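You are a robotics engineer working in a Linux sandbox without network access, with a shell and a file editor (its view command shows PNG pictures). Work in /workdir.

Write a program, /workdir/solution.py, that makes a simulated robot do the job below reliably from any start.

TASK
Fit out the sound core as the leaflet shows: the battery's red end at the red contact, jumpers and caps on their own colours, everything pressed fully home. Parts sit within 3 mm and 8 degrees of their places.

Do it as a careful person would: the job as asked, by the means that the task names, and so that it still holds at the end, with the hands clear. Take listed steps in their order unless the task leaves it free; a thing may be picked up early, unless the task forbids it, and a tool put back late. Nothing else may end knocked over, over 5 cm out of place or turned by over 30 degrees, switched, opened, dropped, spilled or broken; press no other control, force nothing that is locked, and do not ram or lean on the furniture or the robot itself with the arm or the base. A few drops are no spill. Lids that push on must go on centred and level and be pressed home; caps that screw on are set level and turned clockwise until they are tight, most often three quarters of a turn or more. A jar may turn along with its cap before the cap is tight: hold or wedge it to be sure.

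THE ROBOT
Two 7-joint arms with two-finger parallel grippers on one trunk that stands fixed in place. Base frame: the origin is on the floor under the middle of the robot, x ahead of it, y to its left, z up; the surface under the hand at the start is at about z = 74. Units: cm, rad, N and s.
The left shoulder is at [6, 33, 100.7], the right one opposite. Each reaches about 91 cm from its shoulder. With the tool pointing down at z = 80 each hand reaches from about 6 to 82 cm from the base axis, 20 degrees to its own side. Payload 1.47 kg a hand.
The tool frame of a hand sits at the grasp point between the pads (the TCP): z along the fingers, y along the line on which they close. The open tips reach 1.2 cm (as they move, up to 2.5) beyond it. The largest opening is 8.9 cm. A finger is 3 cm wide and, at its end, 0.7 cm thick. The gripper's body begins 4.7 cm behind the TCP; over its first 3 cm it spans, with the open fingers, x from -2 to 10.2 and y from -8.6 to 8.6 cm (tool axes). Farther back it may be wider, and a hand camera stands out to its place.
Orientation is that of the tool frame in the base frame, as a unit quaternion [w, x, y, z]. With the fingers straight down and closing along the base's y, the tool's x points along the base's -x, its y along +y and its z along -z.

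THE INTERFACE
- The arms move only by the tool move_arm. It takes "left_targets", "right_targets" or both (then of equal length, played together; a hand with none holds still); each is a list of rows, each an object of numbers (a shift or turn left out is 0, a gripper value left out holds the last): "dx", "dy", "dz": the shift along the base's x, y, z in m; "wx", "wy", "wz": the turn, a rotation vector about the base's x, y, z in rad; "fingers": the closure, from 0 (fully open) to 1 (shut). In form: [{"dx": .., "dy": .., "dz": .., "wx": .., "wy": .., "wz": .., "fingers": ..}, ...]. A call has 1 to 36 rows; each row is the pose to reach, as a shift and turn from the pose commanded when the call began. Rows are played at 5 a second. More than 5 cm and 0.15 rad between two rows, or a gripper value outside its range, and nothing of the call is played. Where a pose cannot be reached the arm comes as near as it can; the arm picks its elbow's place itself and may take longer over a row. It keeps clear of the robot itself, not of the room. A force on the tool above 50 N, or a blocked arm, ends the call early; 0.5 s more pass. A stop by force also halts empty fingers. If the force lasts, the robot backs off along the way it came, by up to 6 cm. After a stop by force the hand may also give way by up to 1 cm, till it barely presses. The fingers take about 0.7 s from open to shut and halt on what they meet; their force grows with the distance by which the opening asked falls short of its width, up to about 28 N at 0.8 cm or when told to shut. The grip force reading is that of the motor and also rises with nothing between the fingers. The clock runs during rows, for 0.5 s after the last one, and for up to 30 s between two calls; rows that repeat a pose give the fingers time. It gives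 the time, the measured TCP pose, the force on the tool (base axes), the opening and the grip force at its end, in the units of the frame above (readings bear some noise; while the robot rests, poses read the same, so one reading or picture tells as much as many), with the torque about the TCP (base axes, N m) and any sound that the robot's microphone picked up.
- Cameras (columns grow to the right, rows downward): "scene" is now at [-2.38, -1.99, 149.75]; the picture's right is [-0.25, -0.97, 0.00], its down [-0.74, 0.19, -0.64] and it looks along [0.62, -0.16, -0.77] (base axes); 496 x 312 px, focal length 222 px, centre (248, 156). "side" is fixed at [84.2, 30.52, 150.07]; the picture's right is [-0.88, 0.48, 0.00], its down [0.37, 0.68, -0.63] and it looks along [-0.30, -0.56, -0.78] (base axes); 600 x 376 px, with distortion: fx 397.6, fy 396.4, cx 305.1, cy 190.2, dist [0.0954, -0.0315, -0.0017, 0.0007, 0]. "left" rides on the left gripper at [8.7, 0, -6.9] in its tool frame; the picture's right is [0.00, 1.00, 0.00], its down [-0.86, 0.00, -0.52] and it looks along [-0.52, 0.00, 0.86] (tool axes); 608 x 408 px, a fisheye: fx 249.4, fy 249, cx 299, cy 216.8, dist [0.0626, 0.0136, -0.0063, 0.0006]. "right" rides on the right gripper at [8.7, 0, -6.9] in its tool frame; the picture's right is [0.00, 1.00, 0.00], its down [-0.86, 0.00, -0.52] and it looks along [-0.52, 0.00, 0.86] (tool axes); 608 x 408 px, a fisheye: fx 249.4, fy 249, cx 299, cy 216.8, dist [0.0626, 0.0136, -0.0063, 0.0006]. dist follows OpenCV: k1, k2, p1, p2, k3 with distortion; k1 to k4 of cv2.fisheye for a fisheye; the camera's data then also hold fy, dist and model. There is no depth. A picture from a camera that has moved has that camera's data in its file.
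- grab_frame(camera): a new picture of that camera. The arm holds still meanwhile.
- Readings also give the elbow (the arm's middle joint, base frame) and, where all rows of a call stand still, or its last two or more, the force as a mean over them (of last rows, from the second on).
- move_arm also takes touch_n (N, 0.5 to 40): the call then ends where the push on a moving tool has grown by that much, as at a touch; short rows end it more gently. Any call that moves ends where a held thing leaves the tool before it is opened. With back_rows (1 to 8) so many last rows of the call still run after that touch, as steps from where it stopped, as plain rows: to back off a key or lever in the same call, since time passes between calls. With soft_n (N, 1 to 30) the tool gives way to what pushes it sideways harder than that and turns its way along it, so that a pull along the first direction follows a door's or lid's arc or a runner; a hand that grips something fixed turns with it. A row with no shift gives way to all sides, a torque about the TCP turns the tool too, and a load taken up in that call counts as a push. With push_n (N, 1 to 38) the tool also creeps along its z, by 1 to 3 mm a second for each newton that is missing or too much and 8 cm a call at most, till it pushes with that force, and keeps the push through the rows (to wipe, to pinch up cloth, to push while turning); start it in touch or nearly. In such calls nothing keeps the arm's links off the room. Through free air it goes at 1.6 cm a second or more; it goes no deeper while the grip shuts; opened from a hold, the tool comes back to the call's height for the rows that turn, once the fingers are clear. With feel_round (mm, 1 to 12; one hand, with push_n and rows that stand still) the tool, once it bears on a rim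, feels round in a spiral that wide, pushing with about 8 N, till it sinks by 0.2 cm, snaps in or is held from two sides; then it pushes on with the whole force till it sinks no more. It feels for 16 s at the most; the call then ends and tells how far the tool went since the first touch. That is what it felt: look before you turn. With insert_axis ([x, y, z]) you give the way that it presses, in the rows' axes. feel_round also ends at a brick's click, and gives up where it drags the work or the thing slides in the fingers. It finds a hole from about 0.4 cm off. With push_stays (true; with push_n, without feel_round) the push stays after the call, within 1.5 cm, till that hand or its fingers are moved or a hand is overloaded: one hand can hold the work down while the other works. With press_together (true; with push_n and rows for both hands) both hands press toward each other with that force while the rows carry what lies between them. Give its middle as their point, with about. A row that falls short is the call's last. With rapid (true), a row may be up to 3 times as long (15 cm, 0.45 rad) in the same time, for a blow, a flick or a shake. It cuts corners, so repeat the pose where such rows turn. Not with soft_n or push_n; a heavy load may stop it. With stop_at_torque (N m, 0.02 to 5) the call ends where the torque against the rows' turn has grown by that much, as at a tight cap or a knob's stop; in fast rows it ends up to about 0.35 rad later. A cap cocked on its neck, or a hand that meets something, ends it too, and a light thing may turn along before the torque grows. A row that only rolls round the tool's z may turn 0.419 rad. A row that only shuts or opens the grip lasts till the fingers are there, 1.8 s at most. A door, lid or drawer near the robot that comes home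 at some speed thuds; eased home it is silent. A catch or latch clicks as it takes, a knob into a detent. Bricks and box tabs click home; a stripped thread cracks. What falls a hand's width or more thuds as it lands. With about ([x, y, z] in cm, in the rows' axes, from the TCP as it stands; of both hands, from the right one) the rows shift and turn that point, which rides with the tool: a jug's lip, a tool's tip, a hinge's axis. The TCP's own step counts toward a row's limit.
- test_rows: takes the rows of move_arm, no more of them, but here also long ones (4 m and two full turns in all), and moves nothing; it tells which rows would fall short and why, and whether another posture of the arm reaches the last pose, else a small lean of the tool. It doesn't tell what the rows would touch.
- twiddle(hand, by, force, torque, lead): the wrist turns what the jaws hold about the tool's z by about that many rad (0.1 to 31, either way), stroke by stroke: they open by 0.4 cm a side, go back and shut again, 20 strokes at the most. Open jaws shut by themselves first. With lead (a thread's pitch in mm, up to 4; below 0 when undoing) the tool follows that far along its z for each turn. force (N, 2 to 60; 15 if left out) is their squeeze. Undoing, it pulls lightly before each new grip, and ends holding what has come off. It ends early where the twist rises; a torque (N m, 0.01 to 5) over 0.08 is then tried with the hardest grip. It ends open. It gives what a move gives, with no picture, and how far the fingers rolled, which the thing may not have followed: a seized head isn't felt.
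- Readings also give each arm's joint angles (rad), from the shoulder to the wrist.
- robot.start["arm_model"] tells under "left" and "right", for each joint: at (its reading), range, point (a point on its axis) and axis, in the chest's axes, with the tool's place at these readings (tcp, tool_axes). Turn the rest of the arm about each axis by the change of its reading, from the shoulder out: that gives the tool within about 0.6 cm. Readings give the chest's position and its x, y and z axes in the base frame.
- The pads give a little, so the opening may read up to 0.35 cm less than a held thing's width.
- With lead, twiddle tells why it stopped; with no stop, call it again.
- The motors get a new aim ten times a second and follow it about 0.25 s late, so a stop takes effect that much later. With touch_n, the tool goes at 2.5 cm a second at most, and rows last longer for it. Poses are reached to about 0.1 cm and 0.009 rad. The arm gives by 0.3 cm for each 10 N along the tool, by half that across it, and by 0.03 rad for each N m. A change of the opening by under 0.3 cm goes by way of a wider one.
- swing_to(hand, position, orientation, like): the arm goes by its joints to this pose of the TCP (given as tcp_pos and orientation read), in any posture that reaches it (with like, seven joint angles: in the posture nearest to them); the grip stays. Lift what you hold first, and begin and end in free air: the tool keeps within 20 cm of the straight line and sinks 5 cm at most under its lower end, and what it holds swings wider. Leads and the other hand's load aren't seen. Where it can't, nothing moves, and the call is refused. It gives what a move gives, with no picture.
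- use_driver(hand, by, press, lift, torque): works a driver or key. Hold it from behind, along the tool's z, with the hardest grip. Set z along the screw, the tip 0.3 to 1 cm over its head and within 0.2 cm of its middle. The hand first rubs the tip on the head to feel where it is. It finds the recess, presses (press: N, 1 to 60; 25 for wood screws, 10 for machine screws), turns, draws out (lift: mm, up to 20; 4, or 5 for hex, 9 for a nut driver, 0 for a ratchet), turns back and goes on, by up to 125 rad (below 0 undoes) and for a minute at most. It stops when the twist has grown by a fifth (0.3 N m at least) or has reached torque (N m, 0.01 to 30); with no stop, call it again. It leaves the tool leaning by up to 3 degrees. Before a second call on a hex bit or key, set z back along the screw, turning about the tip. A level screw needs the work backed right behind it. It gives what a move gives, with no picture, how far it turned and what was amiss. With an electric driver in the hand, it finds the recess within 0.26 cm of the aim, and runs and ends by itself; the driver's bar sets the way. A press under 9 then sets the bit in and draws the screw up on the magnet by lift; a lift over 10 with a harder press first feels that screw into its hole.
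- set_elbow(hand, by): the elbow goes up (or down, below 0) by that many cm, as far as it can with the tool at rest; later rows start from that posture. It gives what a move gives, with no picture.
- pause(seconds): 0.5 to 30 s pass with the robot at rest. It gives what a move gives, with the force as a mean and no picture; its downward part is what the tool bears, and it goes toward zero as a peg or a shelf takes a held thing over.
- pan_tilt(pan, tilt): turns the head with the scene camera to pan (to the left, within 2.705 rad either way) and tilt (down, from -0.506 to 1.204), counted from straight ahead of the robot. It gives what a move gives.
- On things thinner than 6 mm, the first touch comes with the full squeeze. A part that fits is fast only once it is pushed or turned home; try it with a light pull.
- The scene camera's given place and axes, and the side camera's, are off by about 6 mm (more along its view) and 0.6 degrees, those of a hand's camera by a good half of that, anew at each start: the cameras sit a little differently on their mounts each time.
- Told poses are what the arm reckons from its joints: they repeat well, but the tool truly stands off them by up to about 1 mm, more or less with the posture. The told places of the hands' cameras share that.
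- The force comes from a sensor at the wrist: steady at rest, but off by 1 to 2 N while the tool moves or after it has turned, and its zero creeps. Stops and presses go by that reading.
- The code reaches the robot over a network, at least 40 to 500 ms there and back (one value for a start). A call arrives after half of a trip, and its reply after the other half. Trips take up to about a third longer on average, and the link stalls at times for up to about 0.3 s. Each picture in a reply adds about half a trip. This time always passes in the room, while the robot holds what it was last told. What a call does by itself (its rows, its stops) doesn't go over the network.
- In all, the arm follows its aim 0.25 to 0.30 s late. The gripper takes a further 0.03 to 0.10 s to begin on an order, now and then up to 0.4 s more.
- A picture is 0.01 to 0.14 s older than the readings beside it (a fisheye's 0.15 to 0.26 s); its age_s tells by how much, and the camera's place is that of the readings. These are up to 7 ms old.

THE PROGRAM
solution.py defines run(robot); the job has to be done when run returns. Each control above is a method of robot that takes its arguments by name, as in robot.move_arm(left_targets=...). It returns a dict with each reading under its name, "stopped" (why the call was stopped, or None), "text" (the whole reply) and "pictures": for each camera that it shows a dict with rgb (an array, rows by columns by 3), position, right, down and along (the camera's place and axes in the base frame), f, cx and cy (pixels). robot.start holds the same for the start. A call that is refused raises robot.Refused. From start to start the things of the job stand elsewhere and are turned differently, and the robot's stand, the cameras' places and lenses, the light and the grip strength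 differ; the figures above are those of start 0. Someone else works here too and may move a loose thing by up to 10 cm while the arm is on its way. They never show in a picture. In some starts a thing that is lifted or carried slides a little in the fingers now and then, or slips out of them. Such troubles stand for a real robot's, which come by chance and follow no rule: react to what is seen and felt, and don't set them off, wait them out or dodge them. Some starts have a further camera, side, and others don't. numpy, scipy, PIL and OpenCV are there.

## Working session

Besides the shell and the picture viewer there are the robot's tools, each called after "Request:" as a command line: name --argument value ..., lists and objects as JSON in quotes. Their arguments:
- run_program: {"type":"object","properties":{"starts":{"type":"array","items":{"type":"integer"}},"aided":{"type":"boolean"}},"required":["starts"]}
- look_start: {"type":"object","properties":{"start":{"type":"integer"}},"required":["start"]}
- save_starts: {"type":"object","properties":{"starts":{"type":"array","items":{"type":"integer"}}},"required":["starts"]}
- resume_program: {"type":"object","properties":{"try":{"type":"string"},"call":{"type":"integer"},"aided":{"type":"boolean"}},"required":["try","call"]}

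Start 0 reads:
clock: 0.0
left_tcp_pos: [51.97, 9.33, 100.0]
left_orientation: [0.0, 0.0, 1.0, 0.0]
left_contact_force: [0.0, 0.0, 0.0]
left_torque: [0.0, 0.0, 0.0]
left_opening: 8.88
left_finger_force: 0.0
left_joint angles: [0.08, 0.152, 0.426, 1.777, -0.066, 1.227, -2.618]
left_elbow: [15.01, 30.1, 128.91]
right_tcp_pos: [40.68, -34.57, 103.55]
right_orientation: [0.0, 0.0, 1.0, 0.0]
right_contact_force: [0.0, 0.0, 0.0]
right_torque: [0.0, 0.0, 0.0]
right_opening: 8.88
right_finger_force: 0.1
right_joint angles: [-1.066, -0.686, 0.764, 2.25, 0.459, 1.442, 2.649]
right_elbow: [1.6, -17.59, 125.79]
chest position: [0.01, 0.01, 100.7]
chest axes: [[1.0, -0.0002, 0.0], [0.0002, 1.0, 0.0], [0.0, 0.0, 1.0]]
head pan, tilt: [-0.25, 0.874]
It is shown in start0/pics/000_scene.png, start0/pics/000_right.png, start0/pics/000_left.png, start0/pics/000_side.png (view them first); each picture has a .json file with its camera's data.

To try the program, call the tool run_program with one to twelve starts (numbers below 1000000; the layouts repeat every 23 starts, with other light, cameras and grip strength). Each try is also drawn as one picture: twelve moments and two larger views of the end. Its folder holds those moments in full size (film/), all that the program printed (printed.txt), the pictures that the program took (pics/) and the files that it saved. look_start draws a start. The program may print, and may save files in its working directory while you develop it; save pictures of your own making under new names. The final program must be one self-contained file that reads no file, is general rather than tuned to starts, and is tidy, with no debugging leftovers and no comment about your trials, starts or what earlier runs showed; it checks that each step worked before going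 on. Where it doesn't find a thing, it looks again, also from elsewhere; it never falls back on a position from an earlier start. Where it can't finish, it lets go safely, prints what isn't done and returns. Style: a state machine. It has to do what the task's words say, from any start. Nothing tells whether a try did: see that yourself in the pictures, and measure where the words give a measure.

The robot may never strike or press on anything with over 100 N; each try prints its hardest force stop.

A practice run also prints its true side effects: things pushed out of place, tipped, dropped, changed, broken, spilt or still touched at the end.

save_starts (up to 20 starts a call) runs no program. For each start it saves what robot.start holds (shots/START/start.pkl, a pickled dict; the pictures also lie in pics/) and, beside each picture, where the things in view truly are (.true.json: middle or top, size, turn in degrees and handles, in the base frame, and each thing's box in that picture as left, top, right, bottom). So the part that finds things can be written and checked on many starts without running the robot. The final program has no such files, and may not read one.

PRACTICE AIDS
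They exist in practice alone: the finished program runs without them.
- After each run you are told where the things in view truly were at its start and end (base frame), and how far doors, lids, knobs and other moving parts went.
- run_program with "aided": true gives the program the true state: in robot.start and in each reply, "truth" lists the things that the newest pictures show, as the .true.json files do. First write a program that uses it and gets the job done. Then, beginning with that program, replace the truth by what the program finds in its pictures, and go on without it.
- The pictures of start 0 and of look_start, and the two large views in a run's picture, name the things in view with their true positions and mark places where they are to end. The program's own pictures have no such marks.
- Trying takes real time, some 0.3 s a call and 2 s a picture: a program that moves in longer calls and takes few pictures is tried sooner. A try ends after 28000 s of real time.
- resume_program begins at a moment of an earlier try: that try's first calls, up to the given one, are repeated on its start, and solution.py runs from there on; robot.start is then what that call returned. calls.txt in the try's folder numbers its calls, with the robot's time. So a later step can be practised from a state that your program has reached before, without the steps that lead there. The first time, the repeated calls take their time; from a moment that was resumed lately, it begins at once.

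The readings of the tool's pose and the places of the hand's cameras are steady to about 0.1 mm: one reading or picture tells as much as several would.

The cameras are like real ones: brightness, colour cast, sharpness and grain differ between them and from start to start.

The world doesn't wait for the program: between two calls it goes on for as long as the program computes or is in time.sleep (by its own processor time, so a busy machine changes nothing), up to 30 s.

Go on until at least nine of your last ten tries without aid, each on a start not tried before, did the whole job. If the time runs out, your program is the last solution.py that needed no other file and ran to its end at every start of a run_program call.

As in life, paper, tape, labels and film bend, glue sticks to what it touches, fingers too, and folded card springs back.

```bash
cd /workdir; ls -laR . | head -50; for f in start0/pics/*.json; do echo $f; cat $f; echo; done; nproc; free -g; python3 -c "import cv2, scipy, numpy; print(cv2.__version__, scipy.__version__, numpy.__version__)"
```

```text
.:
total 16
drwxr-xr-x  4 agent agent 4096 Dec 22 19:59 .
drwxr-xr-x 22 root  root  4096 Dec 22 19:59 ..
drwxr-xr-x  2 agent agent 4096 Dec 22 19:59 pics
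drwxr-xr-x  3 agent agent 4096 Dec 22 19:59 start0

./pics:
total 8
drwxr-xr-x 2 agent agent 4096 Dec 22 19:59 .
drwxr-xr-x 4 agent agent 4096 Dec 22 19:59 ..

./start0:
total 12
drwxr-xr-x 3 agent agent 4096 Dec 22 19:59 .
drwxr-xr-x 4 agent agent 4096 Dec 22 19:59 ..
drwxr-xr-x 2 agent agent 4096 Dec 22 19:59 pics

./start0/pics:
total 1116
drwxr-xr-x 2 agent agent   4096 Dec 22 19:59 .
drwxr-xr-x 3 agent agent   4096 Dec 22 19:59 ..
-rw-r--r-- 1 agent agent    269 Jan  1  1970 000_left.json
-rw-r--r-- 1 agent agent 296675 Jan  1  1970 000_left.png
-rw-r--r-- 1 agent agent    269 Jan  1  1970 000_right.json
-rw-r--r-- 1 agent agent 276890 Jan  1  1970 000_right.png
-rw-r--r-- 1 agent agent    196 Jan  1  1970 000_scene.json
-rw-r--r-- 1 agent agent 204459 Jan  1  1970 000_scene.png
-rw-r--r-- 1 agent agent    271 Jan  1  1970 000_side.json
-rw-r--r-- 1 agent agent 334893 Jan  1  1970 000_side.png
start0/pics/000_left.json
{"position": [43.33, 9.36, 106.9], "right": [-0.0005, 1.0, -0.0008], "down": [0.8567, 0.0008, 0.5159], "along": [0.5159, -0.0005, -0.8567], "f": 249.4, "cx": 299.0, "cy": 216.8, "fy": 249.0, "dist": [0.0626, 0.0136, -0.0063, 0.0006], "model": "fisheye", "age_s": 0.219}
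start0/pics/000_right.json
{"position": [31.97, -34.59, 110.42], "right": [-0.001, 1.0, -0.0002], "down": [0.8565, 0.001, 0.5161], "along": [0.5161, 0.0003, -0.8565], "f": 249.4, "cx": 299.0, "cy": 216.8, "fy": 249.0, "dist": [0.0626, 0.0136, -0.0063, 0.0006], "model": "fisheye", "age_s": 0.239}
start0/pics/000_scene.json
{"position": [-2.38, -1.99, 149.75], "right": [-0.2472, -0.969, 0.0], "down": [-0.7434, 0.1896, -0.6414], "along": [0.6215, -0.1585, -0.7672], "f": 222.2, "cx": 248.0, "cy": 156.0, "age_s": 0.044}
start0/pics/000_side.json
{"position": [84.2, 30.52, 150.07], "right": [-0.8782, 0.4783, 0.0], "down": [0.3707, 0.6806, -0.632], "along": [-0.3023, -0.555, -0.775], "f": 397.6, "cx": 305.1, "cy": 190.2, "fy": 396.4, "dist": [0.0954, -0.0315, -0.0017, 0.0007, 0], "model": "radial", "age_s": 0.036}
2
               total        used        free      shared  buff/cache   available
Mem:               3           0           3           0           0           3
Swap:              0           0           0
4.12.0 1.16.1 2.3.5
```

View /workdir/start0/pics/000_scene.png

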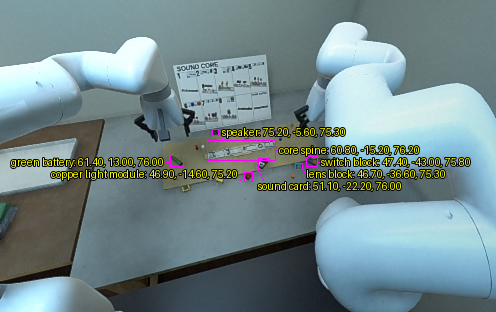

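View /workdir/start0/pics/000_right.png

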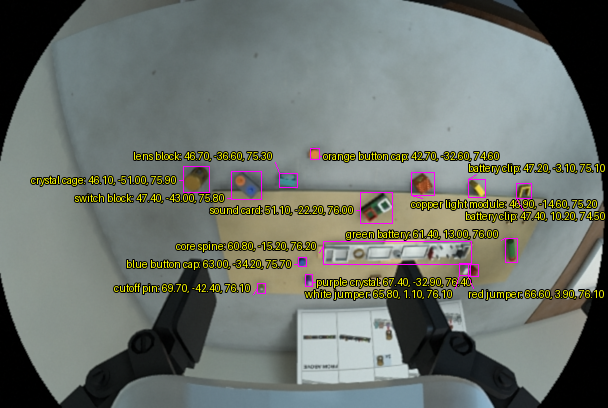

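View /workdir/start0/pics/000_left.png

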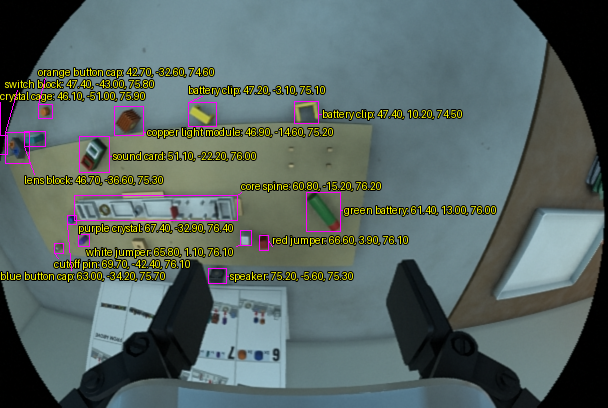

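View /workdir/start0/pics/000_side.png

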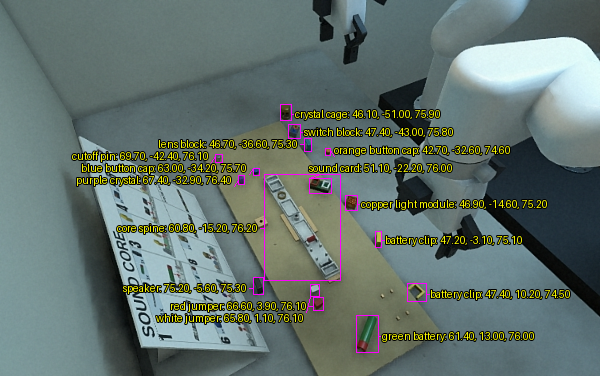

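Request:
save_starts --starts '[0,1,2,3,4,5,6,7,8,9,10,11,12,13,14,15,16,17,18,19]'

```text
shots/0: start.pkl, pics/000_scene.true.json, pics/000_right.true.json, pics/000_left.true.json, pics/000_side.true.json
shots/1: start.pkl, pics/000_scene.true.json, pics/000_right.true.json, pics/000_left.true.json, pics/000_side.true.json
shots/2: start.pkl, pics/000_scene.true.json, pics/000_right.true.json, pics/000_left.true.json, pics/000_side.true.json
shots/3: start.pkl, pics/000_scene.true.json, pics/000_right.true.json, pics/000_left.true.json, pics/000_side.true.json
shots/4: start.pkl, pics/000_scene.true.json, pics/000_right.true.json, pics/000_left.true.json, pics/000_side.true.json
shots/5: start.pkl, pics/000_scene.true.json, pics/000_right.true.json, pics/000_left.true.json, pics/000_side.true.json
shots/6: start.pkl, pics/000_scene.true.json, pics/000_right.true.json, pics/000_left.true.json, pics/000_side.true.json
shots/7: start.pkl, pics/000_scene.true.json, pics/000_right.true.json, pics/000_left.true.json, pics/000_side.true.json
shots/8: start.pkl, pics/000_scene.true.json, pics/000_right.true.json, pics/000_left.true.json, pics/000_side.true.json
shots/9: start.pkl, pics/000_scene.true.json, pics/000_right.true.json, pics/000_left.true.json, pics/000_side.true.json
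shots/10: start.pkl, pics/000_scene.true.json, pics/000_right.true.json, pics/000_left.true.json, pics/000_side.true.json
shots/11: start.pkl, pics/000_scene.true.json, pics/000_right.true.json, pics/000_left.true.json, pics/000_side.true.json
shots/12: start.pkl, pics/000_scene.true.json, pics/000_right.true.json, pics/000_left.true.json, pics/000_side.true.json
shots/13: start.pkl, pics/000_scene.true.json, pics/000_right.true.json, pics/000_left.true.json, pics/000_side.true.json
shots/14: start.pkl, pics/000_scene.true.json, pics/000_right.true.json, pics/000_left.true.json, pics/000_side.true.json
shots/15: start.pkl, pics/000_scene.true.json, pics/000_right.true.json, pics/000_left.true.json, pics/000_side.true.json
shots/16: start.pkl, pics/000_scene.true.json, pics/000_right.true.json, pics/000_left.true.json, pics/000_side.true.json
shots/17: start.pkl, pics/000_scene.true.json, pics/000_right.true.json, pics/000_left.true.json, pics/000_side.true.json
shots/18: start.pkl, pics/000_scene.true.json, pics/000_right.true.json, pics/000_left.true.json, pics/000_side.true.json
shots/19: start.pkl, pics/000_scene.true.json, pics/000_right.true.json, pics/000_left.true.json, pics/000_side.true.json
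```

Request:
look_start --start 1

```text
clock: 0.0
left_tcp_pos: [45.17, 9.82, 103.97]
left_orientation: [-0.001, 0.001, 1.0, 0.0]
left_contact_force: [0.0, 0.0, 0.0]
left_torque: [0.0, 0.0, 0.0]
left_opening: 8.87
left_finger_force: 0.1
left_joint angles: [0.483, -0.08, 0.049, 1.922, 0.003, 1.304, -2.613]
left_elbow: [8.4, 31.41, 130.29]
right_tcp_pos: [46.06, -31.01, 102.45]
right_orientation: [0.0, 0.001, 1.0, 0.0]
right_contact_force: [0.0, 0.0, 0.0]
right_torque: [0.0, 0.0, 0.0]
right_opening: 8.87
right_finger_force: 0.1
right_joint angles: [1.183, -0.494, -0.937, 2.128, -0.403, 1.34, -2.737]
right_elbow: [5.7, -44.87, 127.98]
chest position: [-0.01, 0.01, 100.71]
chest axes: [[1.0, -0.0002, 0.0], [0.0002, 1.0, 0.0], [0.0, 0.0, 1.0]]
head pan, tilt: [-0.094, 0.873]
pictures: runs/002_start1/pics/000_scene.png, runs/002_start1/pics/000_right.png, runs/002_start1/pics/000_left.png, runs/002_start1/pics/000_side.png
```

```bash
cd /workdir; ls shots/0/pics; cat shots/0/pics/000_right.true.json; echo; python3 -c "
import pickle
s=pickle.load(open('shots/0/start.pkl','rb'))
for k,v in s.items():
    if k=='pictures':
        for c,p in v.items(): print(c,{a:(b if a!='rgb' else b.shape) for a,b in p.items()})
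    else: print(k,repr(v))
"
```

```text
000_left.json
000_left.png
000_left.true.json
000_right.json
000_right.png
000_right.true.json
000_scene.json
000_scene.png
000_scene.true.json
000_side.json
000_side.png
000_side.true.json
{"time_s": 0.0, "things": [{"name": "speaker", "centre": [75.2, -5.6, 75.3], "size": [1.2, 2.6, 2.6], "yaw": 176.0, "tilt": 0, "foot_top_z": [74.0, 76.6]}, {"name": "lens block", "centre": [46.7, -36.6, 75.3], "size": [1.1, 2.6, 2.6], "yaw": 171.0, "tilt": 0, "foot_top_z": [74.0, 76.6], "box": [279, 173, 297, 187]}, {"name": "copper light module", "centre": [46.9, -14.6, 75.2], "size": [2.0, 2.4, 2.4], "yaw": 40.0, "tilt": 0, "foot_top_z": [74.0, 76.4], "box": [411, 172, 434, 195]}, {"name": "purple crystal", "centre": [67.4, -32.9, 76.4], "size": [1.4, 1.4, 2.6], "yaw": 143.0, "tilt": 0, "foot_top_z": [75.1, 77.7], "box": [305, 274, 312, 286]}, {"name": "crystal cage", "centre": [46.1, -51.0, 75.9], "size": [2.8, 2.8, 3.9], "yaw": -4.0, "tilt": 0, "foot_top_z": [74.0, 77.9], "box": [183, 166, 209, 192]}, {"name": "green battery", "centre": [61.4, 13.0, 76.0], "size": [6.5, 1.8, 1.8], "yaw": 36.0, "tilt": 0, "foot_top_z": [75.1, 76.9], "box": [505, 238, 517, 262]}, {"name": "battery clip", "centre": [47.2, -3.1, 75.1], "size": [1.0, 2.7, 2.3], "yaw": 143.0, "tilt": 0, "foot_top_z": [74.0, 76.3], "box": [468, 179, 485, 197]}, {"name": "battery clip", "centre": [47.4, 10.2, 74.5], "size": [1.0, 2.7, 2.3], "yaw": -112.0, "tilt": 90, "foot_top_z": [74.0, 75.0], "box": [516, 183, 531, 198]}, {"name": "sound card", "centre": [51.1, -22.2, 76.0], "size": [4.8, 2.4, 1.9], "yaw": 131.0, "tilt": 0, "foot_top_z": [75.1, 77.0], "box": [360, 192, 392, 223]}, {"name": "red jumper", "centre": [66.6, 3.9, 76.1], "size": [1.2, 1.6, 2.0], "yaw": -84.0, "tilt":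 0, "foot_top_z": [75.1, 77.0], "box": [468, 264, 478, 276]}, {"name": "white jumper", "centre": [65.8, 1.1, 76.1], "size": [1.2, 1.6, 2.0], "yaw": -95.0, "tilt": 0, "foot_top_z": [75.1, 77.0], "box": [459, 263, 470, 275]}, {"name": "cutoff pin", "centre": [69.7, -42.4, 76.1], "size": [1.4, 1.4, 2.1], "yaw": -91.0, "tilt": 0, "foot_top_z": [75.1, 77.2], "box": [257, 283, 265, 293]}, {"name": "switch block", "centre": [47.4, -43.0, 75.8], "size": [4.0, 2.2, 2.3], "yaw": 50.0, "tilt": 20, "foot_top_z": [74.0, 77.6], "box": [231, 171, 261, 199]}, {"name": "orange button cap", "centre": [42.7, -32.6, 74.6], "size": [1.5, 1.5, 1.2], "yaw": 133.0, "tilt": 0, "foot_top_z": [74.0, 75.2], "box": [310, 148, 319, 159]}, {"name": "blue button cap", "centre": [63.0, -34.2, 75.7], "size": [1.5, 1.5, 1.2], "yaw": -141.0, "tilt": 0, "foot_top_z": [75.1, 76.3], "box": [298, 257, 306, 266]}, {"name": "core spine", "centre": [60.8, -15.2, 76.2], "size": [30.2, 3.6, 2.3], "yaw": -90.0, "tilt": 0, "foot_top_z": [75.1, 77.4], "box": [323, 241, 471, 264]}]}
stopped None
text 'clock: 0.0\nleft_tcp_pos: [51.97, 9.33, 100.0]\nleft_orientation: [0.0, 0.0, 1.0, 0.0]\nleft_contact_force: [0.0, 0.0, 0.0]\nleft_torque: [0.0, 0.0, 0.0]\nleft_opening: 8.88\nleft_finger_force: 0.0\nleft_joint angles: [0.08, 0.152, 0.426, 1.777, -0.066, 1.227, -2.618]\nleft_elbow: [15.01, 30.1, 128.91]\nright_tcp_pos: [40.68, -34.57, 103.55]\nright_orientation: [0.0, 0.0, 1.0, 0.0]\nright_contact_force: [0.0, 0.0, 0.0]\nright_torque: [0.0, 0.0, 0.0]\nright_opening: 8.88\nright_finger_force: 0.1\nright_joint angles: [-1.066, -0.686, 0.764, 2.25, 0.459, 1.442, 2.649]\nright_elbow: [1.6, -17.59, 125.79]\nchest position: [0.01, 0.01, 100.7]\nchest axes: [[1.0, -0.0002, 0.0], [0.0002, 1.0, 0.0], [0.0, 0.0, 1.0]]\nhead pan, tilt: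 [-0.25, 0.874]'
clock 0.0
left_tcp_pos [51.97, 9.33, 100.0]
left_orientation [0.0, 0.0, 1.0, 0.0]
left_contact_force [0.0, 0.0, 0.0]
left_torque [0.0, 0.0, 0.0]
left_opening 8.88
left_finger_force 0.0
left_joint angles [0.08, 0.152, 0.426, 1.777, -0.066, 1.227, -2.618]
left_elbow [15.01, 30.1, 128.91]
right_tcp_pos [40.68, -34.57, 103.55]
right_orientation [0.0, 0.0, 1.0, 0.0]
right_contact_force [0.0, 0.0, 0.0]
right_torque [0.0, 0.0, 0.0]
right_opening 8.88
right_finger_force 0.1
right_joint angles [-1.066, -0.686, 0.764, 2.25, 0.459, 1.442, 2.649]
right_elbow [1.6, -17.59, 125.79]
chest position [0.01, 0.01, 100.7]
chest axes [[1.0, -0.0002, 0.0], [0.0002, 1.0, 0.0], [0.0, 0.0, 1.0]]
head pan, tilt [-0.25, 0.874]
scene {'position': array([ -2.38,  -1.99, 149.75]), 'right': array([-0.2472, -0.969 ,  0.    ]), 'down': array([-0.7434,  0.1896, -0.6414]), 'along': array([ 0.6215, -0.1585, -0.7672]), 'f': 222.2, 'cx': 248.0, 'cy': 156.0, 'age_s': 0.044, 'rgb': (312, 496, 3)}
right {'position': array([ 31.97, -34.59, 110.42]), 'right': array([-1.e-03,  1.e+00, -2.e-04]), 'down': array([0.8565, 0.001 , 0.5161]), 'along': array([ 5.161e-01,  3.000e-04, -8.565e-01]), 'f': 249.4, 'cx': 299.0, 'cy': 216.8, 'fy': 249.0, 'dist': array([ 0.0626,  0.0136, -0.0063,  0.0006]), 'model': 'fisheye', 'age_s': 0.239, 'rgb': (408, 608, 3)}
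left {'position': array([ 43.33,   9.36, 106.9 ]), 'right': array([-5.e-04,  1.e+00, -8.e-04]), 'down': array([8.567e-01, 8.000e-04, 5.159e-01]), 'along': array([ 5.159e-01, -5.000e-04, -8.567e-01]), 'f': 249.4, 'cx': 299.0, 'cy': 216.8, 'fy': 249.0, 'dist': array([ 0.0626,  0.0136, -0.0063,  0.0006]), 'model': 'fisheye', 'age_s': 0.219, 'rgb': (408, 608, 3)}
side {'position': array([ 84.2 ,  30.52, 150.07]), 'right': array([-0.8782,  0.4783,  0.    ]), 'down': array([ 0.3707,  0.6806, -0.632 ]), 'along': array([-0.3023, -0.555 , -0.775 ]), 'f': 397.6, 'cx': 305.1, 'cy': 190.2, 'fy': 396.4, 'dist': array([ 0.0954, -0.0315, -0.0017,  0.0007,  0.    ]), 'model': 'radial', 'age_s': 0.036, 'rgb': (376, 600, 3)}
arm_model {'left': {'at': [0.07976, 0.15167, 0.42603, 1.77692, -0.06597, 1.22784, -2.61782], 'range': [[-3.05433, 3.05433], [-2.02458, 2.05949], [-3.05433, 3.05433], [-0.05236, 3.15905], [-3.05433, 3.05433], [-1.65806, 3.10669], [-3.05433, 3.05433]], 'point': [[6.0, 33.0, 0.0], [6.0, 33.0, 0.0], [10.41, 32.65, 28.96], [14.95, 30.11, 28.24], [45.38, 13.12, 23.98], [45.38, 13.12, 23.98], [51.96, 9.32, 14.28]], 'axis': [[0.0, 0.0, -1.0], [0.0796, 0.9968, 0.0], [-0.1505, 0.012, -0.9885], [0.4798, 0.8751, -0.0624], [-0.8152, 0.471, 0.337], [0.5002, 0.8659, -0.0003], [0.0008, -0.0001, 1.0]], 'slides': [False, False, False, False, False, False, False], 'tcp': [51.95, 9.32, -0.7], 'tool_axes': [[-1.0, 0.0001, 0.0008], [0.0001, 1.0, 0.0001], [-0.0008, 0.0001, -1.0]]}, 'right': {'at': [-1.06692, -0.68626, 0.76533, 2.24903, 0.45902, 1.44129, 2.64976], 'range': [[-3.05433, 3.05433], [-2.02458, 2.05949], [-3.05433, 3.05433], [-0.05236, 3.15905], [-3.05433, 3.05433], [-1.65806, 3.10669], [-3.05433, 3.05433]], 'point': [[6.0, -33.0, 0.0], [6.0, -33.0, 0.0], [-2.96, -16.74, 22.67], [1.64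, -17.55, 25.07], [33.99, -30.99, 27.52], [33.99, -30.99, 27.52], [40.69, -34.57, 17.82]], 'axis': [[0.0, 0.0, 1.0], [0.8757, 0.4828, 0.0], [-0.3059, 0.5549, 0.7736], [0.3728, 0.8175, -0.4389], [0.8741, -0.4682, -0.1296], [0.4722, 0.8815, 0.0004], [-0.0001, 0.0006, -1.0]], 'slides': [False, False, False, False, False, False, False], 'tcp': [40.68, -34.56, 2.84], 'tool_axes': [[-1.0, -0.0001, 0.0001], [-0.0001, 1.0, 0.0006], [-0.0001, 0.0006, -1.0]]}}
```

View /workdir/runs/002_start1/pics/000_right.png

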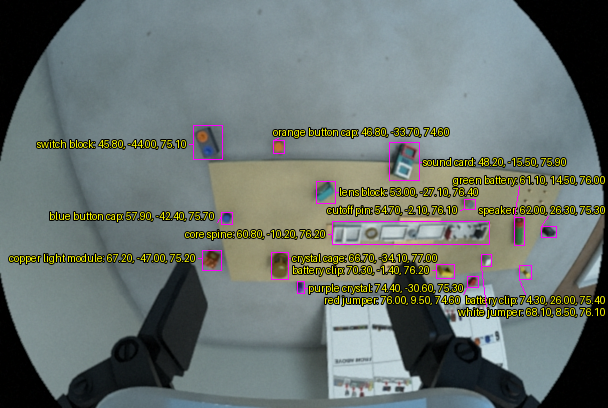

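Request:
save_starts --starts '[20,21,22,23,24,25,46]'

```text
shots/20: start.pkl, pics/000_scene.true.json, pics/000_right.true.json, pics/000_left.true.json, pics/000_side.true.json
shots/21: start.pkl, pics/000_scene.true.json, pics/000_right.true.json, pics/000_left.true.json, pics/000_side.true.json
shots/22: start.pkl, pics/000_scene.true.json, pics/000_right.true.json, pics/000_left.true.json, pics/000_side.true.json
shots/23: start.pkl, pics/000_scene.true.json, pics/000_right.true.json, pics/000_left.true.json, pics/000_side.true.json
shots/24: start.pkl, pics/000_scene.true.json, pics/000_right.true.json, pics/000_left.true.json, pics/000_side.true.json
shots/25: start.pkl, pics/000_scene.true.json, pics/000_right.true.json, pics/000_left.true.json, pics/000_side.true.json
shots/46: start.pkl, pics/000_scene.true.json, pics/000_right.true.json, pics/000_left.true.json, pics/000_side.true.json
```

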